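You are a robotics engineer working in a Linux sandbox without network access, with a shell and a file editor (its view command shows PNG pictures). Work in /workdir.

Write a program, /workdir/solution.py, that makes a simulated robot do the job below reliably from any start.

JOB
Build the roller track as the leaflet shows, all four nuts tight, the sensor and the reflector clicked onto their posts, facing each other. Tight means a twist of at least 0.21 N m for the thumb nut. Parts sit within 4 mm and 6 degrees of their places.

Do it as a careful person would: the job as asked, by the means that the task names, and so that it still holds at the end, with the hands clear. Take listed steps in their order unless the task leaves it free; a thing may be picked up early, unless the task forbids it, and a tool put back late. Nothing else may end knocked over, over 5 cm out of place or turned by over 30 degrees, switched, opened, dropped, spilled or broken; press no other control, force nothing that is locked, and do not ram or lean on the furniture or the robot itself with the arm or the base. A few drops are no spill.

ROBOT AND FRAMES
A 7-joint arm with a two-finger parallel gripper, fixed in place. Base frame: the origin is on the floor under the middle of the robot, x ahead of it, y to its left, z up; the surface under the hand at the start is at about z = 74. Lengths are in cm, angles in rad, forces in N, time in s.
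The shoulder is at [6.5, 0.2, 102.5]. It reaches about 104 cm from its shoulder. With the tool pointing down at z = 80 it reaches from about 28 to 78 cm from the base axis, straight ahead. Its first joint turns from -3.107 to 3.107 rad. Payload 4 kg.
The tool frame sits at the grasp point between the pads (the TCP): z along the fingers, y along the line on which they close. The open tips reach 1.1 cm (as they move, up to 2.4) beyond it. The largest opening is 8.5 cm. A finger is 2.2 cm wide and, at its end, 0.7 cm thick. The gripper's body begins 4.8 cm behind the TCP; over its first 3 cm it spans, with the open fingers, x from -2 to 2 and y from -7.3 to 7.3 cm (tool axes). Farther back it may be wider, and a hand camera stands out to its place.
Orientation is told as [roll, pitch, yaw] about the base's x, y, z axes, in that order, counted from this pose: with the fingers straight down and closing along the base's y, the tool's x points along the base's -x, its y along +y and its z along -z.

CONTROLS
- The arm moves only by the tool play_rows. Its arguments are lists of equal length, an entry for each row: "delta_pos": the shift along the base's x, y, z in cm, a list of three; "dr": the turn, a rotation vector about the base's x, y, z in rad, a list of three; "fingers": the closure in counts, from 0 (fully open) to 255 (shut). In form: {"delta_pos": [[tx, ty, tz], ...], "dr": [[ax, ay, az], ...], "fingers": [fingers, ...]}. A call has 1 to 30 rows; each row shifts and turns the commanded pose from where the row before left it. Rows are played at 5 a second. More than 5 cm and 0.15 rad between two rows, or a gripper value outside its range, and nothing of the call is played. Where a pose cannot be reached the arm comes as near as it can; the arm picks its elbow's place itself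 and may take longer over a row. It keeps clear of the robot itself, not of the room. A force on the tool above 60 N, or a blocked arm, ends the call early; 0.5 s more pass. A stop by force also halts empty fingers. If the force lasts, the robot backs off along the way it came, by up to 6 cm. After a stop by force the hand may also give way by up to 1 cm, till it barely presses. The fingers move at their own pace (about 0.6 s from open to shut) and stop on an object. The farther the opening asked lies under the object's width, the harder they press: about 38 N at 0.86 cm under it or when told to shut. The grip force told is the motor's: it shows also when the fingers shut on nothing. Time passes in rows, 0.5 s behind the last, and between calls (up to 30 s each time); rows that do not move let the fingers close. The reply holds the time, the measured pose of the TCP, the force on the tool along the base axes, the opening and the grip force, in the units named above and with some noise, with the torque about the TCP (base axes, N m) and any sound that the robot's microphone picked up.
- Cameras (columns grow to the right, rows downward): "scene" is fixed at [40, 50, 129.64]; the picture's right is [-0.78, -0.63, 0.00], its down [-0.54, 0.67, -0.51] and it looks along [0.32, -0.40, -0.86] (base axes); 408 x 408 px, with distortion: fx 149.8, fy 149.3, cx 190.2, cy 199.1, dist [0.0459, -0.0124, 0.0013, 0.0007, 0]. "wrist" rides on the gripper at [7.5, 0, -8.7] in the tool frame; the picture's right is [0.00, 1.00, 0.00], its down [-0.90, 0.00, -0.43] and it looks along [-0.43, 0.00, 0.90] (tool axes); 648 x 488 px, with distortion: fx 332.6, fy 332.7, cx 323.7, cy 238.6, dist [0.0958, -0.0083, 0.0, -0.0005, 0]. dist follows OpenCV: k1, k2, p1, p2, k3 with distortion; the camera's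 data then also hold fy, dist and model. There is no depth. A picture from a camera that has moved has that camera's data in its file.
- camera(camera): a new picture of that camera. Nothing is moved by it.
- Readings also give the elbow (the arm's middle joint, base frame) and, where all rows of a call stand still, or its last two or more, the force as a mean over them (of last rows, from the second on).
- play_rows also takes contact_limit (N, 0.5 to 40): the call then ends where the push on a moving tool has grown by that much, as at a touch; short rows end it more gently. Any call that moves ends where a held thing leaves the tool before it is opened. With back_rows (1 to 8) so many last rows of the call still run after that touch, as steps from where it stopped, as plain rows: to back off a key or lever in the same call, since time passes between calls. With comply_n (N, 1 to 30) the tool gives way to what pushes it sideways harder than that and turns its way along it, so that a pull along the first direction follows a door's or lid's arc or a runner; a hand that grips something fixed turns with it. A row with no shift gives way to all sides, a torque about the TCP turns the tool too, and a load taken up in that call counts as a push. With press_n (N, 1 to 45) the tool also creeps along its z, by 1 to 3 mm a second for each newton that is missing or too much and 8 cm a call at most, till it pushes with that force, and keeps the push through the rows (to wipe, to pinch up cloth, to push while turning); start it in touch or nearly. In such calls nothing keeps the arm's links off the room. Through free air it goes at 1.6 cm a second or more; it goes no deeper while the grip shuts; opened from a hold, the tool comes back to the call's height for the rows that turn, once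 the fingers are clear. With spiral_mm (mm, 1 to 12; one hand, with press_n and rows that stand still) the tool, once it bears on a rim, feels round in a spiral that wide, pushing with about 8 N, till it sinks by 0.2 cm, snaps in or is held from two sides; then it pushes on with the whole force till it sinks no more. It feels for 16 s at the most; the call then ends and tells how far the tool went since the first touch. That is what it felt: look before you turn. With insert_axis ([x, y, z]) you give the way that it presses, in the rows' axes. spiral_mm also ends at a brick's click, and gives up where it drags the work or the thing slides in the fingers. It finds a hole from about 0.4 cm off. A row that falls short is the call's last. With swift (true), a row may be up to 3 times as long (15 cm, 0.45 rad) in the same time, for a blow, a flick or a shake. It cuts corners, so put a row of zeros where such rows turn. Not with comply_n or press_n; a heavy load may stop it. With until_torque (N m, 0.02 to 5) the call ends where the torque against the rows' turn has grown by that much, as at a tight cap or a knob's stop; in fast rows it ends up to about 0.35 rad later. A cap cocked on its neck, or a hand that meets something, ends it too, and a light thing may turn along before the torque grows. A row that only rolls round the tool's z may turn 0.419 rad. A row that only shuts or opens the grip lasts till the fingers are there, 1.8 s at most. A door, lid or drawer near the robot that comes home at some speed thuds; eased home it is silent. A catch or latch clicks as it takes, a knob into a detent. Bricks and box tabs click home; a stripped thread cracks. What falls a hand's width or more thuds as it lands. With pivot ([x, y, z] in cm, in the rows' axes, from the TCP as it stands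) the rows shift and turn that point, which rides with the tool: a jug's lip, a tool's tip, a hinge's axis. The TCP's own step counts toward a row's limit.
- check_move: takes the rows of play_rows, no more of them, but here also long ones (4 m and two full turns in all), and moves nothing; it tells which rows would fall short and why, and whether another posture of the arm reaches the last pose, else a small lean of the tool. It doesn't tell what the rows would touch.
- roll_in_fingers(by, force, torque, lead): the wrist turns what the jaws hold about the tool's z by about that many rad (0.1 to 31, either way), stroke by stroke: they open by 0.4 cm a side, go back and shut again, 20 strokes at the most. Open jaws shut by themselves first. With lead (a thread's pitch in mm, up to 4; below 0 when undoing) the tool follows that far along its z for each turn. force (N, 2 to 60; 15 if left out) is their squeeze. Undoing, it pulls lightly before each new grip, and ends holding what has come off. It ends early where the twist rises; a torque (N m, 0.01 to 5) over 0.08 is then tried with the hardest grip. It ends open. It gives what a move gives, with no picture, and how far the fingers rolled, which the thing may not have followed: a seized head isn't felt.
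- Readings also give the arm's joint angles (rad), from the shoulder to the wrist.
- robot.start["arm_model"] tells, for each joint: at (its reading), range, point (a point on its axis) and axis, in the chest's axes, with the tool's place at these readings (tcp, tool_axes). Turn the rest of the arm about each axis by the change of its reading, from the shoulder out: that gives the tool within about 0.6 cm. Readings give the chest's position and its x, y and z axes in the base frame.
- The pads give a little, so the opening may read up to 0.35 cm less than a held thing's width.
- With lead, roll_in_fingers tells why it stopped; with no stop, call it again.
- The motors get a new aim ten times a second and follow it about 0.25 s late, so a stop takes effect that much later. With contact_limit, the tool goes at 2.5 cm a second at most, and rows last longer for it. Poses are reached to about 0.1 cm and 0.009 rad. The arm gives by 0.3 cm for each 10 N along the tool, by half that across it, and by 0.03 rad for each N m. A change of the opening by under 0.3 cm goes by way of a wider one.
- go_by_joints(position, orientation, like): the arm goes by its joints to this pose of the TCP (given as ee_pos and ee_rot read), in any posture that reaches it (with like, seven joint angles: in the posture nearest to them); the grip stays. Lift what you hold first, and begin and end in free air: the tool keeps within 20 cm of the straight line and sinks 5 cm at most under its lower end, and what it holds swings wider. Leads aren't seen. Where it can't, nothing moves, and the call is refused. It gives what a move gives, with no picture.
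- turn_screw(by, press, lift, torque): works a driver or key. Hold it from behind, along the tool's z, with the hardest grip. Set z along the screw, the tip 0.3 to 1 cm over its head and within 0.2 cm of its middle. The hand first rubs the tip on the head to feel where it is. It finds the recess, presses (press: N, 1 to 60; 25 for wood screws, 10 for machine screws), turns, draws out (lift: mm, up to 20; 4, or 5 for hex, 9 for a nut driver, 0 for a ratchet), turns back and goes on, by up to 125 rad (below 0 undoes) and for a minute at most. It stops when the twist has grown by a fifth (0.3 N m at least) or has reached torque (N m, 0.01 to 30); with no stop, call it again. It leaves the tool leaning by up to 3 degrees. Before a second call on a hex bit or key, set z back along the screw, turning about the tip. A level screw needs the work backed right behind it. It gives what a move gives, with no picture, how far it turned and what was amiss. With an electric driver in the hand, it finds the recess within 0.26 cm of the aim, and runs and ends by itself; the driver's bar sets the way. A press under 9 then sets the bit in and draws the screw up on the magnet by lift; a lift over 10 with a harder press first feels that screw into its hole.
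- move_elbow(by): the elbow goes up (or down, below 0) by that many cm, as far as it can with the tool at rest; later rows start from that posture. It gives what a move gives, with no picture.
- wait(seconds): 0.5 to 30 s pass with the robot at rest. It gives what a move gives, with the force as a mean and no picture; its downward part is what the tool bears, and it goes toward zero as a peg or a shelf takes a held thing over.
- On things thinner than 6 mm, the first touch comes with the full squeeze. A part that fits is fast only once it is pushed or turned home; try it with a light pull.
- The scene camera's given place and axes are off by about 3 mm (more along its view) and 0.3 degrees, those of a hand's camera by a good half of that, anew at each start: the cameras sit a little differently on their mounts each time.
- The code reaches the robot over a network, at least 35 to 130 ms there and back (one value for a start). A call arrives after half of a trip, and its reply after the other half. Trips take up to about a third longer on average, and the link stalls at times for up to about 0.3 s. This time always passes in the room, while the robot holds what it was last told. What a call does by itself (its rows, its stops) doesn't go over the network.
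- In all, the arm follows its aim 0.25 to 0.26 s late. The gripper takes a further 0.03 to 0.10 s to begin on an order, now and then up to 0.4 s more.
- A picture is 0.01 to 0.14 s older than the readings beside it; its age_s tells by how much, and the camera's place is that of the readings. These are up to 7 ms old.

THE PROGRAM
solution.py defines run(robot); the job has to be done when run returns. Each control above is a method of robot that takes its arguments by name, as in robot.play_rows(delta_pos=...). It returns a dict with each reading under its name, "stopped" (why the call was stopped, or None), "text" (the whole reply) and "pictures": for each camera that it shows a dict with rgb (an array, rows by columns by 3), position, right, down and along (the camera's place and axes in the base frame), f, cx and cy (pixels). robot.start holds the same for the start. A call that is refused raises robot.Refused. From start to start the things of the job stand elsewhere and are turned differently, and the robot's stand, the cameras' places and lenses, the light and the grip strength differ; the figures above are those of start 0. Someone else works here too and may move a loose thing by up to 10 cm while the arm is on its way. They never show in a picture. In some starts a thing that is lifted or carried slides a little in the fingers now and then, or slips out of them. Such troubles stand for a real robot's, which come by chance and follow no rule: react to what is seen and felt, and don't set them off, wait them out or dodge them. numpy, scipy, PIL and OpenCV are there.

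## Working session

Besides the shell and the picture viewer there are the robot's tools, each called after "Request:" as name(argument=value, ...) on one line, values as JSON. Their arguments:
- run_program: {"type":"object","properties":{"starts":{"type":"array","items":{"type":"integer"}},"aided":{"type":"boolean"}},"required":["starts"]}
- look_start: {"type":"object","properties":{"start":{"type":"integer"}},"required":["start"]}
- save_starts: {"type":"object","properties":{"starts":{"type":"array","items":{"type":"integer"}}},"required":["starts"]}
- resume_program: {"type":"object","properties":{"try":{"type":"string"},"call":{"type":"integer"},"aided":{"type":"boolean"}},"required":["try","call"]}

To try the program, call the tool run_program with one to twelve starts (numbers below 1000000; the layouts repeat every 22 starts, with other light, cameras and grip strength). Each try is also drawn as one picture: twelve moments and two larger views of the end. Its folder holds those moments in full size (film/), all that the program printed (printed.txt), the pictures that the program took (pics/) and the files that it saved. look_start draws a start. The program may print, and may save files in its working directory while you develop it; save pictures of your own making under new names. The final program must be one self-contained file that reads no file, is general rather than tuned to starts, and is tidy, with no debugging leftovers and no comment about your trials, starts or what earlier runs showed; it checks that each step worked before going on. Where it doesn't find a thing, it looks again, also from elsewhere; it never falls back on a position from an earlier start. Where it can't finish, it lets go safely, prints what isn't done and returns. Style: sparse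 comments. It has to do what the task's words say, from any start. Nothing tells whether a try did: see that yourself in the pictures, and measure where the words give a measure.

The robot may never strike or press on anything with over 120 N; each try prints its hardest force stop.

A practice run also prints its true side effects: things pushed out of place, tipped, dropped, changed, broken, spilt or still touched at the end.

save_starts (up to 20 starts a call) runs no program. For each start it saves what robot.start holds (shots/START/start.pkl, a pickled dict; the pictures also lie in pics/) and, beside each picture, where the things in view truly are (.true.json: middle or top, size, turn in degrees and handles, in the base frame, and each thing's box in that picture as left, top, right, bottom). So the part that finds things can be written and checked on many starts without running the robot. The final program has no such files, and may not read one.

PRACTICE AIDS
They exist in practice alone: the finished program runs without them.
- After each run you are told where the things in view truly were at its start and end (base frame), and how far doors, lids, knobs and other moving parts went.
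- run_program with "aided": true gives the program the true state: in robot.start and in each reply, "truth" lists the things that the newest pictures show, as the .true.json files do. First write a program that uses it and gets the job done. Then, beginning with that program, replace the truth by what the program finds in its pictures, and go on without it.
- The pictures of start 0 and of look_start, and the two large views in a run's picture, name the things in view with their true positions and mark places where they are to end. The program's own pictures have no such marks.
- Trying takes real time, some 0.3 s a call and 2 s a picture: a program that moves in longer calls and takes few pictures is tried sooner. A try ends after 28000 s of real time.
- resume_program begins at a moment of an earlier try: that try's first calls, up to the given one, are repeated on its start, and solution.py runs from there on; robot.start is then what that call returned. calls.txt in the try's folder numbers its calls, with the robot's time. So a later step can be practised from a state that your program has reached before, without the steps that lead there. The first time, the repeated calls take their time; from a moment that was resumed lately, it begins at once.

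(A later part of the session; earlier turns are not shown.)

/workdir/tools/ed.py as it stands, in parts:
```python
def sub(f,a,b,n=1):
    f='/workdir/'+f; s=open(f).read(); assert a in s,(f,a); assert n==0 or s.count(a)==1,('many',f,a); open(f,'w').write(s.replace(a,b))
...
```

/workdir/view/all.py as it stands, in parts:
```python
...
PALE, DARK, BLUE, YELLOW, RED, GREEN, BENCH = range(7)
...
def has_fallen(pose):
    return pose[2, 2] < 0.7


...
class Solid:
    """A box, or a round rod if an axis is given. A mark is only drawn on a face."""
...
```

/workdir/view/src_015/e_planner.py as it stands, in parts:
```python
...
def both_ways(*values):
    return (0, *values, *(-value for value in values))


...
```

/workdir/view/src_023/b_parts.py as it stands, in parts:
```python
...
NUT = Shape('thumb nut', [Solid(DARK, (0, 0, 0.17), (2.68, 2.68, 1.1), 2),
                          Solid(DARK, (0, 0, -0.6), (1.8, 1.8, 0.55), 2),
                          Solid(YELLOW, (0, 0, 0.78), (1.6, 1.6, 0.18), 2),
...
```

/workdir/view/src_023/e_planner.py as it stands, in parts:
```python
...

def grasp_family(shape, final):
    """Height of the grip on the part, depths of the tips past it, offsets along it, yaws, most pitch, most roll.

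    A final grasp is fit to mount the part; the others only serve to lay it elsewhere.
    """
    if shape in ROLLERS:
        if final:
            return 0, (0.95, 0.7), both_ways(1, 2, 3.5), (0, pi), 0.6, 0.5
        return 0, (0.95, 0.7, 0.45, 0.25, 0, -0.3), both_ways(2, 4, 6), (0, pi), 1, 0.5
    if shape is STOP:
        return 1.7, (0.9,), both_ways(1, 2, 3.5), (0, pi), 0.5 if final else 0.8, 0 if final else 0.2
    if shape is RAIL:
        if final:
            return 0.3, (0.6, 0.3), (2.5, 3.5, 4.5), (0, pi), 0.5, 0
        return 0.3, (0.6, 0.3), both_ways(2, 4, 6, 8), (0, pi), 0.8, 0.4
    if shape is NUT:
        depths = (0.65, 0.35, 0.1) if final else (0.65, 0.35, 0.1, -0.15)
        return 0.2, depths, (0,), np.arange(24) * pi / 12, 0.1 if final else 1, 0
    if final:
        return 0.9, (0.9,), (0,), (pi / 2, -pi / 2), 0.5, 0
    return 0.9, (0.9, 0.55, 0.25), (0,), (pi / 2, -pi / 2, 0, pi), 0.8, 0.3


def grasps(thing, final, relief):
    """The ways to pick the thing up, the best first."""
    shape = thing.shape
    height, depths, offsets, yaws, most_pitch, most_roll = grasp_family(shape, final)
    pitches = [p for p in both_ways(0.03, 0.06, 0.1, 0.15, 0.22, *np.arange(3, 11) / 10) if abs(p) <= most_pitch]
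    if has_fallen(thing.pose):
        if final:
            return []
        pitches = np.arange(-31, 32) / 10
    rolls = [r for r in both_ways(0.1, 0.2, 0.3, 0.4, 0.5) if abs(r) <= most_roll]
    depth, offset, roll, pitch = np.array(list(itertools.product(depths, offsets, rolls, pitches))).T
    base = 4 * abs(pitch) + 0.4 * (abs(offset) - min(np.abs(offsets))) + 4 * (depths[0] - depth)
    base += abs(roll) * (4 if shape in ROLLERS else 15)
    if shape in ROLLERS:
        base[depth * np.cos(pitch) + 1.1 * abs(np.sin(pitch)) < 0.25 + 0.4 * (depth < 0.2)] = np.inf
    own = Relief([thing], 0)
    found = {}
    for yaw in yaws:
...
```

```bash
cd /workdir && cat src/c_vision.py
```

```text
# ---------------------------------------------------------------- pictures

def finger_reach(width):
    """How far the finger tips stand beyond the TCP at this opening."""
    return np.sqrt(5.715 ** 2 - (width / 2 - 0.5) ** 2) - 3.27


def gripper_pieces(width):
    """Corner points of the convex pieces of the gripper, in tool axes."""
    y, z = width / 2, finger_reach(width)
    outlines = ((1.1, ((y, z), (y + 0.75, z), (y + 0.75, z - 3.8), (y, z - 3.8))),
                (1.1, ((y + 0.5, z - 0.9), (y + 1.1, z - 1.3), (y + 1.7, z - 3.8), (y + 0.5, z - 3.8))),
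                (1.9, ((y + 0.15, z - 4), (y + 1.5, z - 3.8), (y + 3.1, z - 4.7), (6.9, -7.5), (0.7, -8))),
                (3.7, ((0, -6.6), (4.3, -6.6), (4.3, -13), (0, -13))))
    return [np.array([(x, side * a, b) for x in (-half, half) for a, b in outline])
            for side in (-1, 1) for half, outline in outlines]


def camera_pose(data):
    u, _, v = np.linalg.svd(np.c_[data['right'], data['down'], data['along']])
    pose = shift(*data['position'])
    pose[:3, :3] = u @ v
    return pose


class Lens:
    """What holds for all pictures of the hand camera: its place on the tool, the error of that, and the bench's hue."""

    def __init__(self, on_tool):
        self.on_tool, self.mount = on_tool, np.eye(4)
        self.margin = 31
        self.bench_hue = None


Edges = namedtuple('Edges', 'pixels normal colour rim group mirroring jacobian')
Edges.__doc__ = 'mirroring: for how many pixels inward the surface may show the colours round about.'


class Picture:
    def __init__(self, data, lens, width):
        self.lens, self.told_pose = lens, camera_pose(data)
        self.tool = self.told_pose @ inv(lens.on_tool)
        self.focal = np.array([data['f'], data.get('fy', data['f'])])
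        self.middle = np.array([data['cx'], data['cy']])
        self.distortion = data.get('dist', np.zeros(5))
        self.rgb = cv2.GaussianBlur(np.asarray(data['rgb'], np.float32), (0, 0), 0.7)
        self.size = np.array(self.rgb.shape[1::-1])
        self.free = self.unmasked([apply(self.tool, piece) for piece in gripper_pieces(width)], lens.margin)
        self.tints = self.classify()

    @property
    def pose(self):
        return self.told_pose @ self.lens.mount

    def classify(self):
        """Share of each colour class in each pixel, judged against the bench."""
        logs = np.log(self.rgb + 6)
        red, blue, light = logs[..., 0] - logs[..., 1], logs[..., 2] - logs[..., 1], logs.mean(axis=2)
        if self.lens.bench_hue is None:
            warm = self.free & (red - blue > 0.25) & (blue > -0.6) & (red < 0.5)
            self.lens.bench_hue = np.median(red[warm]), np.median(blue[warm])
        red, blue = red - self.lens.bench_hue[0], blue - self.lens.bench_hue[1]
        bench = self.free & (np.hypot(red, blue) < 0.08)
        light = light - np.percentile(light[bench if bench.mean() > 0.02 else self.free], 60)
        cool = (blue - red) / 2
        grey = ramp(cool, 0.08, 0.15) * ramp(cool, 0.36, 0.29)
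        tints = (grey * ramp(light, -0.8, -0.3),
                 ramp(cool, 0.04, 0.14) * ramp(cool, 0.42, 0.34) * ramp(light, -0.1, -0.5),
                 ramp(cool, 0.28, 0.35) * ramp(blue, 0.1, 0.2),
                 ramp(blue, -0.15, -0.45) * ramp(abs(red + 0.05), 0.45, 0.3),
                 ramp(red, 0.15, 0.4),
                 ramp(red, -0.25, -0.45) * ramp(blue, 0.15, 0),
                 ramp(np.hypot(red, blue), 0.18, 0.1) * ramp(light, -1.3, -0.9))
        return (255 * np.array(tints)).astype(np.uint8)

    def project(self, points):
        q = apply(inv(self.pose), points)
        x, y = np.moveaxis(np.clip(q[..., :2] / np.maximum(q[..., 2:], 0.05), -1.6, 1.6), -1, 0)
        k1, k2, p1, p2, k3 = self.distortion
        r = x * x + y * y
        gain = 1 + r * (k1 + r * (k2 + r * k3))
        bent = x * gain + 2 * p1 * x * y + p2 * (r + 2 * x * x), y * gain + p1 * (r + 2 * y * y) + 2 * p2 * x * y
        return np.stack(bent, axis=-1) * self.focal + self.middle

    def unmasked(self, pieces, margin):
        """The pixels that none of these convex pieces covers."""
        mask = np.zeros(self.size[::-1], np.uint8)
        for corners in pieces:
            pairs = np.array(list(itertools.combinations(corners[::1 + len(corners) // 20], 2)))
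            dense = np.concatenate([pairs[:, 0] + s * (pairs[:, 1] - pairs[:, 0]) for s in (0, 0.3, 0.7, 1)])
            cv2.fillConvexPoly(mask, cv2.convexHull(np.int32(self.project(dense).round())), 1)
        mask[[0, -1]] = mask[:, [0, -1]] = 1
        return cv2.dilate(mask, np.ones((margin, margin), np.uint8)) == 0

    def indices(self, pixels):
        return np.moveaxis(np.clip(pixels + 0.5, 0, self.size - 1).astype(int), -1, 0)[::-1]

    def at(self, image, pixels):
        return image[(..., *self.indices(pixels))]

    def edge_samples(self, shape, pose, others):
        """Where the shape's edges fall, and how they move with its pose and with the camera's mount."""
        camera = self.pose
        eye = camera[:3, 3]
        outline = shape.outline(apply(inv(pose), eye))
        points = apply(pose, outline[0])
        pixels = self.project(points)
        keep = self.at(self.free, pixels)
        for other in others:
            back = inv(other.pose)
            keep[keep] = ~other.shape.hides(apply(back, points[keep]), apply(back, eye))
        points, pixels, local, tangent, outward, colour, rim, group = (a[keep] for a in (points, pixels, *outline))
        slopes = np.stack([(self.project(points + 0.01 * axis) - pixels) / 0.01 for axis in pose[:3, :3].T], axis=2)
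        normal = np.einsum('nij,nj->ni', slopes, tangent)[:, ::-1] * (1, -1)
        normal /= norm(normal, axis=1)[:, None]
        normal *= np.where(np.einsum('ni,nij,nj->n', normal, slopes, outward) < 0, -1, 1)[:, None]
        pull = np.einsum('ni,nij->nj', normal, slopes)
        push = -pull @ pose[:3, :3].T @ camera[:3, :3]
        jacobian = np.c_[pull, np.cross(local, pull), push, np.cross(apply(inv(camera), points), push)]
        mirroring = (shape is STEEL) * (group < 4) * 0.5 * norm(pull, axis=1)
        return Edges(pixels, normal, colour, rim, group, mirroring, jacobian)

    def edge_scores(self, edges, span):
        """Along each normal, in half pixels: how well an edge there suits the colour, and its exact offset."""
        offsets = np.arange(-2 * span - 6, 2 * span + 7) / 2
        spots = (edges.pixels[:, None] + offsets[:, None] * edges.normal[:, None]).astype(np.float32)
        rgb = cv2.remap(self.rgb, spots, None, cv2.INTER_CUBIC, borderMode=cv2.BORDER_REPLICATE)
        slope = norm(rgb[:, 7:-3] - rgb[:, 3:-7], axis=2)
        before, slope, after = slope[:, :-2], slope[:, 1:-1], slope[:, 2:]
        peak = (slope > before) & (slope >= after) & self.at(self.free, spots[:, 6:-6])
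        exact = offsets[6:-6] + 0.25 * (before - after) / np.minimum(before - 2 * slope + after, -1e-3)
        tint, deep = (self.tints[(edges.colour[:, None], *self.indices(some))] / 255
                      for some in (spots, spots - (edges.mirroring[:, None] * edges.normal)[:, None]))
        inner = np.max([tint[:, :-12], tint[:, 3:-9], deep[:, 3:-9]], axis=0)
        outer = np.minimum(tint[:, 12:], tint[:, 9:-3])
        suits = np.where(edges.rim[:, None], (0.25 + 0.75 * inner) * (1 - 0.6 * outer), 0.1 + 0.25 * (inner + outer))
        contrast = ramp((slope - 3) / (rgb[:, 6:-6].mean(axis=2) + 30), 0, 0.2)
        return peak * contrast * suits, exact


def fit(shape, pose, pictures, spread, others=(), mount_spread=(0,) * 6):
    """Moves the shape, within the spread along and about its own axes, until its edges lie on the pictures'."""
    spread = np.r_[spread, mount_spread]
    rng = np.random.default_rng(0)
    moved = np.zeros(12)
    for search in (1, 0.25, 0, 0):
        samples = [picture.edge_samples(shape, pose, others) for picture in pictures]
        edges = Edges(*map(np.concatenate, zip(*samples)))
        if len(edges.pixels) < 12:
            return Thing(shape, pose, 0.0)
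        jacobian = edges.jacobian * spread
        span = int(np.clip(2 * search * np.percentile(norm(jacobian, axis=1), 95), 3, 45))
        scores, exact = map(np.vstack, zip(*[picture.edge_scores(sample, span)
                                             for picture, sample in zip(pictures, samples) if len(sample.pixels)]))
        step = coarse_step(scores, jacobian, moved, search, rng) if search else np.zeros(12)
        for width in (1.5, 1.0, 0.7, 0.7):
            misses = exact - (jacobian @ step)[:, None]
            weights = scores / (1 + (misses / width) ** 2) ** 2
            best = np.arange(len(scores)), weights.argmax(axis=1)
            weighted = jacobian.T * weights[best] * 0.5
            step += np.linalg.solve(weighted @ jacobian + np.eye(12), weighted @ misses[best] - moved - step)
        moved += step
        pose = pose @ nudge((step * spread)[:6])
        pictures[0].lens.mount = pictures[0].lens.mount @ nudge((step * spread)[6:])
    found = (scores * ramp(abs(misses), 2, 1)).max(axis=1)
    weights = np.where(edges.rim, 1, 0.3) / np.sqrt(np.bincount(edges.group)[edges.group])
    return Thing(shape, pose, float(found @ weights / weights.sum()))


def coarse_step(scores, jacobian, moved, search, rng):
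    """Cross-entropy search for the step that brings most edge points onto good edges."""
    chosen = slice(None, None, 1 + len(scores) // 500)
    scores, jacobian = scores[chosen].astype(np.float32), jacobian[chosen]
    middle, rows = scores.shape[1] // 2, np.arange(len(scores))
    steps = search * rng.standard_normal((500, 12))
    for share in (0.12, 0.08, 0.05, 0.03, 0.02):
        blur = max(2.0, share * middle)
        soft = cv2.GaussianBlur(scores, (2 * int(3 * blur) + 1, 1), blur, borderType=cv2.BORDER_CONSTANT)
        soft = np.minimum(soft * blur * 2.5, cv2.dilate(scores, np.ones((1, 2 * int(3 * blur) + 1))))
        columns = np.clip(middle + 0.5 + 2 * steps @ jacobian.T, 0, 2 * middle).astype(int)
        merit = soft[rows, columns].mean(axis=1) - 0.002 * ((steps + moved) ** 2).sum(axis=1)
        elite = steps[np.argsort(-merit)[:30]]
        mixes = rng.integers(0, 30, (2, 270))
        steps = np.vstack([elite, elite[mixes[0] // 2] + 0.5 * rng.standard_normal((270, 1)) * (
            elite[mixes[1]] - elite[mixes[0]]) + 0.3 * elite.std(axis=0) * rng.standard_normal((270, 12))])
        sweeps = np.linspace(-2, 2, 41)[:, None, None] * search * np.eye(12)[:6]
        steps = np.vstack([steps, (elite[0] + sweeps).reshape(-1, 12)])
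    return elite[0]


class Tabletop:
    """The bench top: its height, its outline and bare spots once seen, and the kinds that may lie upset on it."""

    def __init__(self, height):
        self.height, self.sides, self.bare = height, np.array([[0.0, 0.0, -999.0]]), None
        self.upset = set()

    def guesses(self, shape, pose):
        """The poses in which a thing may rest about here."""
        base = shift(*pose[:2, 3], self.height) @ turn(z=heading(pose[:, 0]))
        falls = [shape.resting(fall) for fall in shape.falls if shape in self.upset]
        return ([base @ shift(z=shape.rest) @ guess for guess in shape.guesses]
                + [base @ turn(z=k * pi / 4) @ fall for fall in falls for k in range(8)])

    def grid(self, centre, radius, cell, over=0.0):
        steps = np.arange(-radius, radius + cell, cell)
        return np.stack(np.broadcast_arrays(centre[0] + steps, centre[1] + steps[:, None], self.height + over), axis=2)

    def depth(self, points):
        """How far inside the outline the points lie."""
        return -(points[..., :2] @ self.sides[:, :2].T + self.sides[:, 2]).max(axis=-1)

    def trace(self, pictures, known):
        grid = self.grid((0, 0), 130, 1)
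        (bare,), _ = top_view(pictures, known, (BENCH,), grid)
        mask = cv2.morphologyEx(np.uint8(bare > 0.6), cv2.MORPH_OPEN, np.ones((3, 3)))
        _, patches, sizes, _ = cv2.connectedComponentsWithStats(mask)
        self.sides = ConvexHull(grid[patches == 1 + sizes[1:, cv2.CC_STAT_AREA].argmax(), :2]).equations

    def note_bare(self, pictures, known):
        """Keeps the points, 1 cm apart, at which there is only bench under the known things."""
        grid = self.grid((0, 0), 90, 1)
        (bare,), seen = top_view(pictures, known, (BENCH,), grid)
        self.bare = grid[(self.depth(grid) > 2) & (cv2.blur(np.float32(bare + ~seen), (5, 5)) > 0.75)]


def top_view(pictures, known, colours, grid):
    """The share of each colour at the grid's points, averaged over the pictures that show them."""
    covers = [apply(thing.pose, solid.corners) for thing in known for solid in thing.shape.bulk]
    total, views = np.zeros(1), 0
    for picture in pictures:
        pixels = picture.project(grid)
        seen = picture.at(picture.free & picture.unmasked(covers, 3), pixels)
        total = total + seen * picture.at(np.array([cv2.blur(picture.tints[c], (3, 3)) for c in colours]), pixels)
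        views = views + seen
    return np.float32(total / np.maximum(views, 1) / 255), views > 0


def candidates(shape, pictures, known, table, centre, radius):
    """Poses at which the shape's footprint best matches its colour, with bench round about."""
    cell = 0.5
    grid = table.grid(centre, radius, cell, shape.rest + shape.solids[0].centre[2])
    (colour, bare), seen = top_view(pictures, known, (shape.colour, BENCH), grid)
    seen &= table.depth(grid) > -0.3
    if shape is NUT or shape in table.upset:
        colour = seen * (1 - bare + colour) / 2
    reach = int(norm(shape.corners[:, :2], axis=1).max() / cell) + 8
    offsets = np.arange(-reach, reach + 1) * cell
    plane = np.stack(np.broadcast_arrays(offsets, offsets[:, None], 0), axis=2)
    footprint = [solid for solid in shape.bulk if solid.colour == shape.colour][:None if shape is FRAME else 1]

    def mean(image, weights):
        return cv2.filter2D(np.float32(image), -1, weights / weights.sum(), borderType=cv2.BORDER_CONSTANT)

    best, best_yaw = np.zeros((2, *seen.shape))
    for yaw in np.linspace(0, pi, 1 if shape is NUT else 3 * reach // 2, endpoint=False):
        local = apply(turn(z=-yaw), plane)
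        outside = np.min([(abs(local - s.centre) - s.half)[..., :2].max(axis=2) for s in footprint], axis=0)
        inner, ring = ramp(outside, 0.1, -0.4), ramp(outside, 0.3, 0.8) * ramp(outside, 1.8, 1.3)
        around = ramp(outside, 0.8, 1.3) * ramp(outside, 3.5, 3)
        response = mean(colour, inner) - mean(np.where(seen, colour, 0.4), ring)
        response *= ramp(mean(np.where(seen, bare, 0.6), around), 0.1, 0.45)
        best_yaw[response > best] = yaw
        best = np.maximum(best, response)
    best[~seen | (norm(grid[..., :2], axis=2) > 108)] = 0
    while best.max() > 0.2:
        peak = np.unravel_index(best.argmax(), best.shape)
        pose = shift(*grid[peak]) @ turn(z=best_yaw[peak])
        yield pose
        half = abs(shape.corners).max(axis=0)
        best[(abs(apply(inv(pose), grid))[..., :2] < (0.8 * half[0] + 1, half[1] + 1)).all(axis=2)] = 0


def refit(shape, poses, pictures, others, slack=1.0):
    """The best fit of a resting thing near one of these poses."""
    best = max((fit(shape, pose, pictures, slack * shape.leeway(pose), others) for pose in poses), key=merit)
    if best.quality > 0.2:
        best = max(best, fit(shape, best.pose, pictures, slack * shape.leeway(best.pose), others), key=merit)
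    return best


def cross_check(thing, picture, others, table):
    """Tries the poses that look much the same for a long part: further along its length, or along the line of sight."""
    shape, sight = thing.shape, thing.place - picture.pose[:3, 3]
    rivals = []
    if shape in ROLLERS:
        guesses = [shift(*sight[:2] * (guess[2, 3] - thing.place[2]) / sight[2]) @ guess
                   for guess in table.guesses(shape, thing.pose)]
        rivals.append(refit(shape, guesses, [picture], others, slack=0.6))
    if shape not in SMALL_PARTS:
        rivals.append(refit(shape, [thing.pose @ shift(x) for x in range(-10, 11, 2) if x], [picture], others))
    return max([rival for rival in rivals if merit(rival) > merit(thing) + 0.08], key=merit, default=thing)


def detect(shape, count, pictures, known, table, centre, radius):
    found = []
    for pose in itertools.islice(candidates(shape, pictures, known, table, centre, radius), count + 4):
        thing = refit(shape, table.guesses(shape, pose), pictures, known)
        apart = all(other.distance(thing.place) > 0.5 for other in found + list(known))
        if thing.quality > GOOD_FIT and apart and table.depth(thing.place) > -0.3:
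            found.append(thing)
    return sorted(found, key=merit, reverse=True)[:count]


def detect_stand(pictures, known, table, centre):
    """The stand on which the leaflet leans, in a list that is empty if it isn't seen."""
    for foot in itertools.islice(candidates(STAND, pictures, known, table, centre, 65), 6):
        foot[2, 3] = table.height + STAND.rest
        if foot[:2, 1] @ (foot[:2, 3] - centre[:2]) < 0:
            foot = foot @ turn(z=pi)
        leaflet = refit(LEAFLET, [foot @ shift(y=-9.5) @ turn(x=LEAFLET_LEAN)], pictures, known)
        if leaflet.quality > 0.6:
            return [Thing(STAND, leaflet.pose @ turn(x=-LEAFLET_LEAN) @ shift(y=9.5))]
    return []


def detect_rack(pictures, known, table):
    """The rack, found from the rollers that lie level on it, in a list that is empty if there are none."""
    racked = [thing for thing in known if thing.shape in ROLLERS and thing.place[2] > table.height + 2]
    level = [thing for thing in racked if not leans(thing.pose)]
    if not level:
        return []
    middle = min(level, key=lambda thing: sum(abs(apply(inv(thing.pose), other.place)[0]) for other in level))
    base = shift(*middle.place[:2], table.height) @ turn(z=heading(middle.pose[:, 0]))
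    combs = np.array([[(x, y, 1.2) for y in np.arange(-15.5, 16, 0.5)] for x in (-5, 5)])

    def doubt(pose):
        (bare,), _ = top_view(pictures, known, (BENCH,), apply(pose, combs))
        return bare.mean() + sum(abs(apply(inv(pose), thing.place)[1]) > 15 for thing in racked)

    return [Thing(RACK, min((base @ shift(y=seat) for seat in RACK_SEATS), key=doubt))]


def facing(thing, picture):
    """1 if the window of the sensor or reflector is where its pose puts it, -1 if opposite, 0 if neither side shows."""
    window = next(solid for solid in thing.shape.solids if solid.mark)
    patch = window.centre + 0.6 * window.half * list(itertools.product(np.linspace(-1, 1, 7), [0], (-1, 0, 1)))
    for side, pose in ((1, thing.pose), (-1, thing.pose @ turn(z=pi))):
        eye = apply(inv(pose), picture.pose[:3, 3]) - window.centre
        pixels = picture.project(apply(pose, patch))
        pixels = pixels[picture.at(picture.free, pixels)]
        if eye[1] * np.sign(window.centre[1]) > 0.25 * norm(eye) and len(pixels) > 8:
            plain = picture.at(picture.tints[thing.shape.colour], pixels).mean() > 128
            return -side if plain else side
    return 0
```

```bash
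cd /workdir && cat src/a_geometry.py src/d_arm.py; cat tools/mk.py tools/tail.py
```

```text
"""Builds the roller track of the leaflet. Lengths in cm, angles in rad; poses are 4x4 matrices."""
import contextlib
import functools
import itertools
from collections import namedtuple

import cv2
import numpy as np
from numpy import pi
from numpy.linalg import inv, norm
from scipy.spatial import ConvexHull, KDTree
from scipy.spatial.transform import Rotation

PALE, DARK, BLUE, YELLOW, RED, GREEN, BENCH = range(7)
X, Y, Z = np.eye(3)


# ---------------------------------------------------------------- geometry

def shift(x=0, y=0, z=0):
    pose = np.eye(4)
    pose[:3, 3] = x, y, z
    return pose


def turn(x=0, y=0, z=0):
    pose = np.eye(4)
    pose[:3, :3] = cv2.Rodrigues(np.array([x, y, z], float))[0]
    return pose


def nudge(step):
    return shift(*step[:3]) @ turn(*step[3:])


def apply(pose, points):
    return points @ pose[:3, :3].T + pose[:3, 3]


def rotation_vector(pose):
    return Rotation.from_matrix(pose[:3, :3]).as_rotvec()


def angle_between(start, end):
    return norm(rotation_vector(end @ inv(start)))


def heading(vector):
    return np.arctan2(vector[1], vector[0])


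def wrap(angle):
    return (angle + pi) % (2 * pi) - pi


def ramp(value, low, high):
    return np.clip((value - low) / (high - low), 0, 1)


def leans(pose):
    return 0.03 < abs(pose[2, 0]) < 0.7


def has_fallen(pose):
    return pose[2, 2] < 0.7


def both_ways(*values):
    return (0, *values, *(-value for value in values))


class Solid:
    """A box, or a round rod if an axis is given. A mark is only drawn on a face."""

    def __init__(self, colour, centre, size, axis=None, mark=False):
        self.colour, self.mark, self.round = colour, mark, axis is not None
        self.centre, self.half = np.array(centre, float), np.array(size, float) / 2
        u, v, w = np.roll(np.eye(3), -1 - (axis if self.round else int(np.argmin(size))), axis=0)
        sides = 4 if not self.round else 24 if self.half @ u > 0.5 else 12
        angles = 2 * pi / sides * np.arange(sides)[:, None]
        normals = np.cos(angles) * u + np.sin(angles) * v
        ring = normals + np.roll(normals, 1, axis=0)
        ring = self.half * (ring / norm(ring[0]) * 1.005 if self.round else ring)
        low, high = self.centre + ring - self.half * w, self.centre + ring + self.half * w
        self.corners = np.vstack([low, high])
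        self.normals = np.vstack([normals, -w, w])
        self.levels = (self.corners @ self.normals.T).max(axis=0)
        self.edges = []
        for i in range(sides):
            j = (i + 1) % sides
            self.edges += [(low[i], low[j], normals[i], -w, False), (high[i], high[j], normals[i], w, False)]
            if not mark:
                self.edges.append((low[i], high[i], normals[i - 1], normals[i], self.round))

    def contains(self, points):
        return (points @ self.normals.T < self.levels).all(axis=1)


class Shape:
    """A rigid thing made of solids; the first one gives its main colour.

    rest: height of its origin on the bench; spread: how far off a rough pose may be;
    guesses: poses near a rough one that are easily mistaken for it; symmetry: how many turns leave it the same;
    falls: the turns by which it may lie fallen over.
    """

    def __init__(self, name, solids, rest, spread=(0.6, 0.6, 0.03, 0, 0, 0.04), guesses=(shift(),), symmetry=2,
                 falls=()):
        self.name, self.solids, self.colour = name, solids, solids[0].colour
        self.rest, self.spread, self.guesses, self.symmetry, self.falls = rest, spread, guesses, symmetry, falls
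        self.bulk = [solid for solid in solids if not solid.mark]
        self.corners = np.vstack([solid.corners for solid in self.bulk])
        self.normals = np.vstack([solid.normals for solid in self.bulk])
        self.levels = np.concatenate([solid.levels for solid in self.bulk])
        self.first_face = np.cumsum([0] + [len(solid.levels) for solid in self.bulk[:-1]])
        rows = []
        for index, solid in enumerate(solids):
            for a, b, n1, n2, smooth in solid.edges:
                way = n1 if solid.mark else n1 + n2
                group = 4 * index + np.argmax([1.01 * way[0], -1.01 * way[0], way[1], -way[1]])
                count = max(1, int(norm(b - a) / 0.4))
                points = a + (b - a) * ((np.arange(count) + 0.5) / count)[:, None]
                for other in self.bulk:
                    if other is not solid and not solid.mark:
                        for side in (n1 + n2, n1 - n2, n2 - n1):
                            points = points[~other.contains(points + 0.02 * side)]
                traits = np.r_[(b - a) / norm(b - a), n1, n2, smooth, solid.mark, solid.colour, group]
                rows += [np.r_[point, traits] for point in points]
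        self.edges = np.array(rows)

    def hides(self, points, eye):
        rays = (eye - points) @ self.normals.T + 1e-9
        reach = (self.levels - 0.03 - points @ self.normals.T) / rays
        enter = np.maximum.reduceat(np.where(rays < 0, reach, 0), self.first_face, axis=1)
        leave = np.minimum.reduceat(np.where(rays > 0, reach, 1), self.first_face, axis=1)
        return (leave > np.maximum(enter, 0)).any(axis=1)

    def outline(self, eye):
        """Edge points seen from the eye: point, tangent, outward way, colour, whether on the silhouette, group."""
        points, tangent, n1, n2 = self.edges[:, :12].reshape(-1, 4, 3).transpose(1, 0, 2)
        smooth, mark = self.edges[:, 12:14].T > 0
        sight = eye - points
        sight /= norm(sight, axis=1)[:, None]
        c1, c2 = (sight * n1).sum(axis=1), (sight * n2).sum(axis=1)
        rim = (c1 > 0) != (c2 > 0)
        shown = np.where(mark, c2 > 0.2, rim | (~smooth & (np.minimum(c1, c2) > 0.15)))
        shown &= norm(np.cross(sight, tangent), axis=1) > 0.2
        shown[shown] = ~self.hides(points[shown], eye)
        outward = np.where(mark[:, None], n1, n1 + n2)
        colour, group = self.edges[:, 14:].T.astype(int)
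        return [a[shown] for a in (points, tangent, outward, colour, rim | mark, group)]

    def resting(self, stance):
        """The pose in which the shape, turned this way, rests on the level of the origin."""
        return shift(z=-apply(stance, self.corners)[:, 2].min()) @ stance

    def leeway(self, pose):
        """The spread at this pose: a thing that leans has no known height."""
        if has_fallen(pose):
            return (np.array([(0.5, 0.5, 0.03), (0, 0, 0.25)]) @ pose[:3, :3] ** 2).ravel()
        return self.spread + leans(pose) * np.array([0, 0, 0.2, 0, 0.03, 0])

    def distance(self, points):
        """Roughly how far outside the shape each point lies."""
        return np.min([(abs(points - solid.centre) - solid.half).max(axis=-1) for solid in self.bulk], axis=0)


class Thing:
    def __init__(self, shape, pose, quality=1.0):
        self.shape, self.pose, self.quality = shape, pose, quality

    @property
    def place(self):
        return self.pose[:3, 3]

    def distance(self, points):
        return self.shape.distance(apply(inv(self.pose), points))


def merit(thing):
    """The quality of a fit, less what a leaning pose gains by its freedom alone."""
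    return thing.quality - 0.06 * leans(thing.pose)


# ---------------------------------------------------------------- the arm

SHOULDER = np.array([6.0, 0.0, 102.48])
UPPER_ARM, FOREARM, HAND = 42.08, 31.43, 30.95
STRETCH = 72.8
DOWN = turn(x=pi)


class Mishap(Exception):
    """A step did not go as planned, and may be tried again."""


class Impasse(Exception):
    """The job cannot be finished."""


def posed(position, rotation):
    """Stacks of poses from positions and a scipy rotation."""
    poses = np.tile(np.eye(4), (len(position), 1, 1))
    poses[:, :3, 3], poses[:, :3, :3] = position, rotation.as_matrix()
    return poses


def wrists(poses):
    """The wrist centres seen from the shoulder, and the least and most radius that is easy at their heights."""
    wrist = poses[:, :3, 3] - HAND * poses[:, :3, 2] - SHOULDER
    squares = np.array([26, FOREARM, STRETCH])[:, None] ** 2 - (wrist[:, 2] - np.array([0, 41.6, 0])[:, None]) ** 2
    folded, upright, stretched = np.sqrt(np.maximum(squares, 0))
    return wrist, np.maximum(folded, 5 + upright), stretched


def spare_reach(poses):
    wrist, _, most = wrists(poses)
    return most - norm(wrist[:, :2], axis=1)


def joints(poses):
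    """Joint angles with the elbow up."""
    wrist = wrists(poses)[0]
    swing = np.arctan2(wrist[:, 1], wrist[:, 0])
    cosine = ((wrist ** 2).sum(axis=1) - UPPER_ARM ** 2 - FOREARM ** 2) / (2 * UPPER_ARM * FOREARM)
    elbow = np.arccos(np.clip(cosine, -1, 1))
    lift = np.arctan2(norm(wrist[:, :2], axis=1), wrist[:, 2])
    lift -= np.arctan2(FOREARM * np.sin(elbow), UPPER_ARM + FOREARM * np.cos(elbow))
    hand = Rotation.from_euler('YZ', np.c_[-lift - elbow, -swing]).as_matrix() @ poses[:, :3, :3] * (-1, -1, 1)
    return np.c_[swing, lift, 0 * lift, elbow, -np.arctan2(hand[:, 1, 2], hand[:, 0, 2]),
                 np.arccos(np.clip(hand[:, 2, 2], -1, 1)), -np.arctan2(hand[:, 2, 1], -hand[:, 2, 0])]


def strain(poses):
    """How awkward each tool pose is for the arm; infinite where it is out of reach."""
    wrist, least, most = wrists(poses)
    radius, angles = norm(wrist[:, :2], axis=1), abs(joints(poses))
    within = (least < radius) & (radius < most) & (poses[:, 2, 2] < -0.44)
    within &= (angles[:, 4:] < (1.5, 1.95, 2.75)).all(axis=1) & (angles[:, 5] > 0.25)
    return np.where(within, ramp(radius - most, -2, 0) + ramp(angles[:, 6], 2, 2.75) + 0.05 * angles[:, 6], np.inf)


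def pulled_into_reach(poses):
    wrist, least, most = wrists(poses)
    radius = norm(wrist[:, :2], axis=1)
    poses = poses.copy()
    poses[:, :2, 3] += wrist[:, :2] * (np.clip(radius, least + 0.01, most - 0.01) / radius - 1)[:, None]
    return poses


def leaned_into_reach(pose, pivot):
    """The tool pose, leaned about the pivot as far as the arm is too short for it."""
    axis = np.cross(pivot - SHOULDER, Z)
    lean = max(-spare_reach(pose[None])[0], 0) / HAND
    return shift(*pivot) @ turn(*lean * axis / norm(axis)) @ shift(*-pivot) @ pose


def polar(pose):
    """Azimuth, radius, height, lean (two numbers) and spin of a tool pose."""
    offset = pose[:3, 3] - SHOULDER
    local = turn(z=-heading(offset)) @ pose
    lean = np.cross(-Z, local[:3, 2])
    lean *= np.arccos(np.clip(-local[2, 2], -1, 1)) / max(norm(lean), 1e-9)
    last_joint = joints(pose[None])[0, 6]
    spin = last_joint + wrap(heading((turn(*-lean) @ local)[:, 0]) - last_joint)
    return np.array([heading(offset), norm(offset[:2]), pose[2, 3], lean[0], lean[1], spin])


def from_polar(azimuth, radius, height, lean_x=0, lean_y=0, spin=0):
    return shift(*SHOULDER[:2], height) @ turn(z=azimuth) @ shift(radius) @ turn(lean_x, lean_y) @ turn(z=spin) @ DOWN


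def view_over(point, aside):
    """A tool pose from which the camera sees the bench round the point."""
    azimuth, radius = polar(shift(*point))[:2]
    return from_polar(azimuth + aside / radius, radius, point[2] + 22, 0, -0.44 * ramp(radius, 35, 55))


def between(start, end, shares):
    spins = Rotation.from_rotvec(np.outer(shares, rotation_vector(end @ inv(start))))
    return posed(start[:3, 3] + np.outer(shares, (end - start)[:3, 3]), spins * Rotation.from_matrix(start[:3, :3]))


def line(start, end, step):
    """Poses on the straight way, at most a step apart."""
    count = int(max(norm((end - start)[:3, 3]), angle_between(start, end) / 0.03) / step) + 1
    return between(start, end, np.arange(1, count + 1) / count)


def finger_counts(width):
    return int(np.clip(round(30 * (8.5 - width)), 0, 255))


class Arm:
    def __init__(self, robot):
        self.robot, self.fingers, self.sounds = robot, 0, ''
        self.note(robot.start)

    def note(self, reply):
        self.reply, self.width = reply, reply['grip_width']
        self.sounds += str(reply.get('heard') or '')
        self.tool = posed([reply['ee_pos']], Rotation.from_euler('xyz', reply['ee_rot']))[0] @ turn(y=pi)
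        return reply

    def play(self, poses, **options):
        """One row for each pose, counted from the measured pose. Returns why it was stopped, or None."""
        path = np.concatenate([[self.tool], poses])
        shifts = np.diff(path[:, :3, 3], axis=0)
        turns = Rotation.from_matrix(path[1:, :3, :3] @ path[:-1, :3, :3].transpose(0, 2, 1)).as_rotvec()
        for k in range(0, len(shifts), 30):
            rows = shifts[k:k + 30].tolist()
            self.note(self.robot.play_rows(delta_pos=rows, dr=turns[k:k + 30].tolist(),
                                           fingers=[self.fingers] * len(rows), **options))
            if self.reply['stopped']:
                break
        return self.reply['stopped']

    def follow(self, poses, step=4.5, **options):
        return self.play(np.concatenate([line(a, b, step) for a, b in zip([self.tool, *poses], poses)]), **options)

    def move(self, goal, step=4.5, **options):
        return self.follow([goal], step, **options)

    def feel(self, goal, force=4.0, step=0.2):
        """Goes slowly towards the goal; tells whether it touched something."""
        return bool(self.move(goal, step, contact_limit=force))

    def settle(self, goal, points=np.zeros((1, 3)), tolerance=0.07):
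        """Corrects the pose until these points, in tool axes, are where the goal puts them."""
        for share in (1, 1, 0.6, 0.5, 0.5, 0.4, 0.4, 0.4):
            miss = (apply(self.tool, points) - apply(goal, points)) * (1, 1, 0.5)
            if norm(miss, axis=1).max() < tolerance and angle_between(self.tool, goal) < 0.012:
                return
            self.move(between(self.tool, goal, [share])[0], 2)

    def rise(self, height, step=4.5):
        self.follow(pulled_into_reach(line(self.tool, shift(z=height) @ self.tool, step)), 4.9)

    def open_to(self, width):
        self.fingers = finger_counts(width)
        self.play([self.tool])

    def wind_to(self, angle):
        """Turns the tool about its axis until the last joint reads about this angle."""
        way = self.reply['joint angles'][6] - angle
        self.play([self.tool @ turn(z=part) for part in np.linspace(0, way, int(abs(way) / 0.14) + 2)[1:]])

    def has_reached(self, goal):
        return norm((self.tool - goal)[:3, 3]) < 1.5 and angle_between(self.tool, goal) < 0.1

    def has_clicked(self):
        return 'snap' in self.sounds.split('pop')[-1]

    def take_posture(self):
        """Brings the arm into its elbow-up posture."""
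        azimuth = polar(self.tool)[0]
        for radius, height, aside in ((52, 112, 0), (56, 114, -0.5), (56, 114, 0.5), (45, 104, 0), (60, 122, 0)):
            goal = from_polar(azimuth + aside, radius, height, 0, -0.38)
            angles = Rotation.from_matrix((goal @ turn(y=pi))[:3, :3]).as_euler('xyz')
            try:
                return self.note(self.robot.go_by_joints(position=goal[:3, 3].tolist(), orientation=angles.tolist(),
                                                         like=joints(goal[None])[0].tolist()))
            except self.robot.Refused:
                continue
        raise Mishap('the arm cannot take its working posture')

    def mind_elbow(self):
        if abs(self.reply['joint angles'][2]) > 0.9:
            self.note(self.robot.move_elbow(by=20))


import sys,glob
s=''.join(open(f).read() for f in sorted(glob.glob('/workdir/src/*.py')))
if 'clean' not in sys.argv: s+=open('/workdir/tools/tail.py').read()
for a in sys.argv[1:]:
    if a.endswith('.py'): s+=open(a).read()
compile(s,'solution.py','exec'); open('/workdir/solution.py','w').write(s); print(len(s.splitlines()),'lines')


# ---- debug tail (development only)
import pickle, time, sys, traceback, os
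_LOG = open('log.txt', 'w'); _state = {'t': 0, 'truth': None, 'n': 0, 'pics': []}
def _log(*a): print('%7.1f' % _state['t'], *a, file=_LOG, flush=True)
_r = lambda v, k=2: np.round(v, k).tolist()
class _Robot:
    def __init__(s, r): s._r = r; s.start = r.start; s.Refused = r.Refused; s.n = 0; _state['truth'] = r.start.get('truth')
    def __getattr__(s, name):
        f = getattr(s._r, name)
        def g(**k):
            s.n += 1
            try: o = f(**k)
            except s.Refused as e: _log('  REFUSED', name, e); raise
            _state['t'] = o.get('time', _state['t'])
            if name == 'camera':
                _state['truth'] = o.get('truth'); _state['data'] = o['pictures']['wrist']
            else:
                opts = {a: b for a, b in k.items() if a not in ('delta_pos', 'dr', 'fingers', 'position', 'orientation', 'like')}
                extra = {a: b for a, b in o.items() if a not in ('stopped', 'text', 'time', 'ee_pos', 'ee_rot', 'force', 'moment', 'grip_width', 'finger_force', 'joint angles', 'elbow', 'chest position', 'chest axes', 'pictures', 'truth', 'mean force') and not a.startswith(('stopped in', 'joints allow')) and 'joints allow' not in a}
                d = _r(np.sum(k['delta_pos'], axis=0)) + [len(k['delta_pos'])] if 'delta_pos' in k else ''
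                _log('   .%d' % s.n, name[:9], d, opts or '', o['ee_pos'], 'F', o['force'], 'Mz', o['moment'][2], 'w', o['grip_width'], 'j3/7', o['joint angles'][2], o['joint angles'][6], (o['stopped'] or '').replace('the force on the tool changed by as much as was asked; the commanded pose now lies on the row\'s line, as far along as the tool got', 'TOUCH')[:250], extra or '')
            return o
        return g
def _true(shape, place):
    T = [t for t in _state['truth'] or [] if t['name'] == {'frame': 'track frame', 'roller rack': 'roller rest'}.get(shape.name, shape.name)]
    if not T: return ''
    t = min(T, key=lambda t: norm(np.array(t['centre']) - place)); c = np.array(t['centre'], float)
    if shape is SENSOR: c = c + apply(turn(z=np.radians(t['yaw'])), np.array([0, -.33, 0]))
    if shape is FRAME: c[2] = 74
    return 'err %s yaw %s tilt %s' % (_r(place - c), t['yaw'], t['tilt'])
_fit = fit
def fit(shape, pose, pictures, spread, others=(), mount_spread=(0,) * 6):
    t = _fit(shape, pose, pictures, spread, others, mount_spread)
    who = sys._getframe(1).f_code.co_name
    if who == 'fit_frame': who = sys._getframe(2).f_code.co_name
    if who not in ('refit', '<genexpr>'):
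        _log('  fit', who, shape.name, 'pic', [p.number for p in pictures], 'q %.2f' % t.quality, _r(t.place), 'moved', _r(apply(inv(pose), t.place)), _r(rotation_vector(inv(pose) @ t.pose), 3), _true(shape, t.place))
    if len(pictures) <= 7 and who not in ('refit', '<genexpr>'):
        pickle.dump(dict(who=who, shape=shape.name, pose=pose, found=t.pose, spread=spread, pics=[p.number for p in pictures], others=[(o.shape.name, o.pose) for o in others], mount=pictures[0].lens.mount, t=_state['t']), _FITS); _FITS.flush()
    return t
_FITS = open('fits.pkl', 'wb'); _PICS = open('pics.pkl', 'wb')
_look = Bench.look
def _look2(self):
    p = _look(self); p.number = _state['n']; _state['n'] += 1
    d = dict(_state['data']); d['rgb'] = cv2.imencode('.jpg', np.ascontiguousarray(d['rgb'][..., ::-1]), [cv2.IMWRITE_JPEG_QUALITY, 97, cv2.IMWRITE_JPEG_SAMPLING_FACTOR, cv2.IMWRITE_JPEG_SAMPLING_FACTOR_444])[1]
    pickle.dump(dict(data=d, width=self.arm.width, truth=_state['truth'], t=_state['t'], lens=dict(self.lens.__dict__), known=[(o.shape.name, o.pose) for o in self.others()]), _PICS); _PICS.flush()
    _log('  pic', p.number); return p
Bench.look = _look2
def _trace(cls, name, show):
    f = getattr(cls, name)
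    def g(self, *a, **k):
        try: o = f(self, *a, **k)
        except Mishap as e:
            if not hasattr(e, 'seen'): e.seen = 1; _log('!!', name, e)
            raise
        if show: _log('>', name, show(self, o, *a, **k))
        return o
    setattr(cls, name, g)
_th = lambda t: '%s q%.2f %s yaw %.0f %s' % (t.shape.name, t.quality, _r(t.place), np.degrees(heading(t.pose[:3, 0])), _true(t.shape, t.place))
_trace(Bench, 'survey', lambda s, o, *a: ''.join('\n          ' + _th(t) for t in s.stand + s.rack + s.loose))
_trace(Bench, 'find_frame', lambda s, o: _th(s.frame) + str((_r(s.lens.mount[:3, 3]), _r(rotation_vector(s.lens.mount), 3))))
_trace(Bench, 'inspect', lambda s, o, *a: _th(o) if o else 'q0.00 MOVED')
_trace(Bench, 'pick', lambda s, o, t, g: 'cost %.1f opening %.1f hold %s %s' % (g.cost, g.opening, _r(s.held.place), _r(polar(t.pose @ g.pick)[1:])))
_trace(Bench, 'put_down', lambda s, o, p: _r(p[:3, 3]))
_trace(Bench, 'travel', None)
for _n in ('lay_in', 'click_on', 'start_nut'): _trace(Job, _n, lambda s, o, p, g: '%s gap %s %s' % (o, s.held and round(s.gap(g), 2), s.arm.sounds))
def _nut(s):
    if not _state['truth']: return ''
    T = [t for t in s.robot._r.camera(camera='wrist')['truth'] if t['name'] == 'thumb nut']
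    return [(t['yaw'], t['centre'][2]) for t in T if norm(np.array(t['centre']) - s.arm.tool[:3, 3]) < 4]
_trace(Job, 'mount', lambda s, o, p: '======== ' + p.name)
_run = run
def run(robot):
    try: _run(_Robot(robot))
    except Exception: _log(traceback.format_exc()); print(traceback.format_exc()[-700:])
```

```bash
cd /workdir && diff view/src_022b/e_planner.py src/e_planner.py; diff view/src_021/e_planner.py view/src_022b/e_planner.py; ls runs | tail -30; cat tools/ed.py; cat tools/fall.py
```

```text
88c88,89
<         return 0.2, (0.65, 0.35, 0.1), (0,), np.arange(24) * pi / 12, 0.1 if final else 1, 0
---
>         depths = (0.65, 0.35, 0.1) if final else (0.65, 0.35, 0.1, -0.15)
>         return 0.2, depths, (0,), np.arange(24) * pi / 12, 0.1 if final else 1, 0
91c92
<     return 0.9, (0.9,), (0,), (pi / 2, -pi / 2, 0, pi), 0.8, 0.3
---
>     return 0.9, (0.9, 0.55, 0.25), (0,), (pi / 2, -pi / 2, 0, pi), 0.8, 0.3
98a100,103
>     if has_fallen(thing.pose):
>         if final:
>             return []
>         pitches = np.arange(-31, 32) / 10
146c151,152
<             cost = base + hand_cost(goal @ holds, width, width + RELEASE, relief) + 200 * abs(goal[2, 1])
---
>             cost = base + hand_cost(goal @ holds, width, width + RELEASE, relief)
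>             cost += 0 if has_fallen(goal) else 200 * abs(goal[2, 1])
157a164,168
> def can_stand_up(thing, relief):
>     foot = shift(*thing.place[:2], relief.bench + thing.shape.rest)
>     return best_transfer(grasps(thing, False, relief), [foot @ turn(z=k * pi / 6) for k in range(12)], relief)
> 
> 
168c179,181
<         floor = poses[:, 2, 3] + 1.5 - relief.clearance(spread_over(poses, points), 2.0)
---
>         swept = spread_over(poses, points)
>         over_loose = swept[..., 2].min(axis=1) - relief.bench - TALLEST_PART
>         floor = poses[:, 2, 3] + 1.5 - np.minimum(relief.clearance(swept, 2.0), over_loose)
020_start79
020_start87
021_start0
021_start13
021_start16
021_start19
021_start2
021_start5
021_start6
021_start9
022_start101
022_start88
022_start89
022_start90
022_start91
022_start92
022_start93
022_start94
022_start95
022_start96
022_start97
022_start98
023_start0
023_start10
023_start16
023_start19
023_start2
023_start6
023_start7
023_start9
def sub(f,a,b,n=1):
    f='/workdir/'+f; s=open(f).read(); assert a in s,(f,a); assert n==0 or s.count(a)==1,('many',f,a); open(f,'w').write(s.replace(a,b))
def cut(f,a,b,new):
    "replace from a up to (not including) b"
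    f='/workdir/'+f; s=open(f).read(); i=s.index(a); j=s.index(b,i+1) if b else len(s); open(f,'w').write(s[:i]+new+s[j:])


# ---- practice only: lays small parts over, forgets where, and has the program recover them
def _lay(job, thing, stance, rng):
    relief = job.relief(thing)
    options = grasps(thing, False, relief)
    goal = shift(*job.frame.place) @ turn(z=rng.uniform(0, 2 * pi))
    bait = Thing(thing.shape, shift(*(0.4 * (job.frame.place - thing.place) * (1, 1, 0) if not has_fallen(thing.pose) else 0 * Z)) @ thing.pose)
    job.replace(thing, bait); poses = list(itertools.islice(job.resting_poses(bait, goal, stance), 80)); job.replace(bait, thing)
    for pose in poses:
        first = best_transfer(options, alike(thing.shape, pose), relief)
        if first:
            job.pick(thing, first[1]); job.put_down(first[2]); return job.loose[-1]
    raise Mishap('harness: cannot lay')
_TRUE = {}
_insp = Bench.inspect
def _inspect(self, thing, grasp):
    o = _insp(self, thing, grasp)
    if o and o.shape in _TRUE:
        t = _TRUE[o.shape]
        _log('STUDY', o.shape.name, 'q %.2f' % o.quality, 'off %.2f' % norm(o.place - t[:3, 3]), 'axis %.0f' % np.degrees(np.arccos(np.clip(o.pose[:3, 2] @ t[:3, 2], -1, 1))), 'angle %.0f' % np.degrees(angle_between(o.pose, t)), 'up', _r(o.pose[2, :3], 1), 'true up', _r(t[2, :3], 1), 'pics', _state['n'] - 4, _true(o.shape, o.place))
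    return o
Bench.inspect = _inspect
_put = Bench.put_down
def _put_down(self, pose):
    _TRUE[self.held.shape] = pose; return _put(self, pose)
Bench.put_down = _put_down
def _build(self):
    rng = np.random.default_rng(int(self.robot.start['pictures']['wrist']['rgb'].sum()))
    self.arm.take_posture(); self.find_frame(); self.survey(); self.draw_frame_near()
    mount = self.mount
    def only_fetch(place):
        self.fetch(place); self.put_down(self.home.pose)
    dead = set()
    for k, place in enumerate([PLACES[13], PLACES[14], PLACES[9], PLACES[13], PLACES[14], PLACES[9]]):
        shape = place.shape
        if shape in dead: continue
        try:
            self.table.upset = set(); _TRUE.pop(shape, None)
            thing = min((t for t in self.loose if t.shape is shape), key=lambda t: abs(polar(t.pose)[1] - 52))
            for _ in range(2): thing = self.inspect(thing, grasps(thing, False, self.relief(thing))[0]) or [t for t in self.loose if t.shape is shape][0]
            home = thing
            f = k // 3 if shape is NUT else rng.integers(len(shape.falls)); stance = shape.falls[f]
            thing = _lay(self, thing, shape.falls[0] if stance[2, 2] < -.9 else stance, rng)
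            thing = _lay(self, thing, stance, rng)
        except (Mishap, IndexError) as e:
            _log('CASE harness failed', shape.name, e); self.make_safe(); dead.add(shape); continue
        _log('CASE', shape.name, 'fall', f, _r(thing.place))
        self.replace(thing, home); self.table.upset = {shape}
        rest = [t for t in self.loose if t.shape is NUT and t is not home] if shape is NUT else []
        if rest:
            choose = self.choose
            def choose_one(s, goals, rest=rest):
                mine = [t for t in self.loose if t.shape is NUT and all(norm(t.place - o.place) > 1.5 for o in rest)]
                if not mine: self.survey(); mine = [t for t in self.loose if t.shape is NUT and all(norm(t.place - o.place) > 1.5 for o in rest)]
                if not mine: raise Mishap('no nut in sight')
                return mine[0], None
            self.choose = choose_one
        self.mount = mount if k in (3, 4) else only_fetch
        try: self.complete(place); _log('RESULT ok', shape.name, f)
        except Impasse: _log('RESULT FAILED', shape.name, f); dead.add(shape); self.make_safe()
        if rest: self.choose = choose
Job.build = _build
```

```bash
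cd /workdir/tools && python - <<'E'
from ed import *
sub('src/b_parts.py',"Solid(DARK, (0, 0, -0.6), (1.8, 1.8, 0.55), 2)","Solid(YELLOW, (0, 0, -0.625), (1.6, 1.6, 0.49), 2)")
sub('src/e_planner.py',"def grasp_family(shape, final):","def grasp_family(shape, final, fallen):")
sub('src/e_planner.py',"""        depths = (0.65, 0.35, 0.1) if final else (0.65, 0.35, 0.1, -0.15)
""","""        depths = (0.65, 0.35, 0.1, -0.15) if fallen else (0.65, 0.35, 0.1)
""")
sub('src/e_planner.py',"return 0.9, (0.9, 0.55, 0.25), (0,), (pi / 2, -pi / 2, 0, pi), 0.8, 0.3","return 0.9, (0.9, 0.55, 0.25) if fallen else (0.9,), (0,), (pi / 2, -pi / 2, 0, pi), 0.8, 0.3")
sub('src/e_planner.py',"""    shape = thing.shape
    height, depths, offsets, yaws, most_pitch, most_roll = grasp_family(shape, final)
    pitches = [p for p in both_ways(0.03, 0.06, 0.1, 0.15, 0.22, *np.arange(3, 11) / 10) if abs(p) <= most_pitch]
    if has_fallen(thing.pose):
        if final:
            return []
        pitches = np.arange(-31, 32) / 10
""","""    shape, fallen = thing.shape, has_fallen(thing.pose)
    if final and fallen:
        return []
    height, depths, offsets, yaws, most_pitch, most_roll = grasp_family(shape, final, fallen)
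    pitches = [p for p in both_ways(0.03, 0.06, 0.1, 0.15, 0.22, *np.arange(3, 11) / 10) if abs(p) <= most_pitch]
    if fallen:
        pitches = np.arange(-31, 32) / 10
""")
E
cd /workdir && python tools/mk.py && awk 'length>120' src/*.py | wc -l; for s in 110 111 112 113 114 115 116 117 118 119 120 121; do echo -n "$s:$((s%22)) "; done; cat tools/summ.py; cat tools/t_end.py
```

```text
1572 lines
0
110:0 111:1 112:2 113:3 114:4 115:5 116:6 117:7 118:8 119:9 120:10 121:11 import sys,re,glob,os
for d in sorted(sum((glob.glob('/workdir/runs/'+a) for a in sys.argv[1:] if a[0]!='-'),[])):
    L=open(d+'/log.txt').read().splitlines(); print('##',os.path.basename(d)); cur=[]
    for l in L:
        m=re.match(r'\s*([\d.]+)\s+fit (\S+) (.*?) pic .*? q ([\d.]+) (\[.*?\]) moved (\[.*?\]) (\[.*?\])(?: err (\[.*?\]))?',l)
        if m:
            t,who,sh,q,p,mv,rot,err=m.groups(); mv=max(map(abs,eval(mv)))
            cur.append({'pick':'p','gauge':'g','align':'a','check_frame':'f','<genexpr>':'f','seen_at':'s','measure_frame':'F'}.get(who,who)+q[1:]+('(m%.1f)'%mv if mv>.3 else ''))
        elif '> inspect' in l: cur.append('i'+re.search(r' q([\d.]+)',l)[1][1:])
        elif '> pick' in l: cur.append('c'+re.search(r'cost ([\d.]+)',l)[1])
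        elif 'spiral_mm' in l:
            w=re.search(r"first touch': (\[.*?\])",l); cur.append('SP'+(w[1].replace(' ','') if w else '')+('' if 'it sank' in l else '?')+('snap' if 'snap' in l else ''))
        elif 'roll_in_f' in l: cur.append('R%.0f'%float(re.search(r"rolled': ([-\d.]+)",l)[1])+('T' if 'twist' in l else '')+('!'+l[l.find('j3/7')+20:][:70] if re.search('nothing|crack',l) else ''))
        elif '> bears_twist' in l: cur.append('TIGHT' if 'True' in l else 'ut?')
        elif 'TOUCH' in l and cur and re.match(r'a\.|t$',cur[-1]): cur.append('t')
        elif re.search('> (lay_in|click_on|start_nut)',l): cur.append(' '.join(l.split()[3:]).replace('gap ','').replace('None','').replace('True','ok').replace('snap','').strip())
        elif '> put_down' in l: cur.append('PUT')
        elif '> survey' in l: cur.append('SURVEY')
        elif '!!' in l or 'REFUSED' in l or 'Error' in l: cur.append('\n    '+l.strip()[:110]+'\n     ')
        elif '========' in l:
            s=' '.join(cur)
            if '-q' not in sys.argv or re.search(r'!|False|Error|t t|i\.00|F\.|(R\d+T? ){6}',s): print('%5s %-9s'%(l.split()[0].split('.')[0],l.split('======== ')[1]),s)
            cur=[]
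        if 'heard' in l and 'snap' not in l: cur.append('HEARD '+re.search(r"heard': '(.*?)'",l)[1])
    if cur: print('  rest',' '.join(cur))
# worst offsets from the places, from the truth of the last pictures (aided runs)
from runlib import *
for d in sorted(sum((glob.glob('/workdir/runs/'+a) for a in sys.argv[1].split(',')),[])):
    P=stream(d+'/pics.pkl'); T={}
    A=[t for r in P[-4:] for t in r['truth']]; F=tthing([t for t in A if t['name']=='track frame'][-1]); o=[]
    Ff=[f for f in stream(d+'/fits.pkl') if f['shape']=='frame'][-1]['found']; F.pose[:3,:3]=Ff[:3,:3]
    for pl in PLACES:
        home=F.pose@pl.pose; C=[tthing(t) for t in A if t['name']==pl.shape.name]
        t=min(C,key=lambda t:norm(t.place-home[:3,3])); e=apply(inv(F.pose),t.place)-pl.pose[:3,3]
        a=np.degrees(wrap((heading(t.pose[:,0])-heading(home[:,0]))*pl.shape.symmetry)/pl.shape.symmetry)*(pl.shape is not NUT)
        o.append((norm(e),abs(a),pl.name,e.round(2)))
    w=sorted(o,key=lambda x:-x[0])[:3]; print(os.path.basename(d),' '.join('%s %.2f %s'%(x[2],x[0],x[3]) for x in w),'| max turn %.1f'%max(x[1] for x in o))
```

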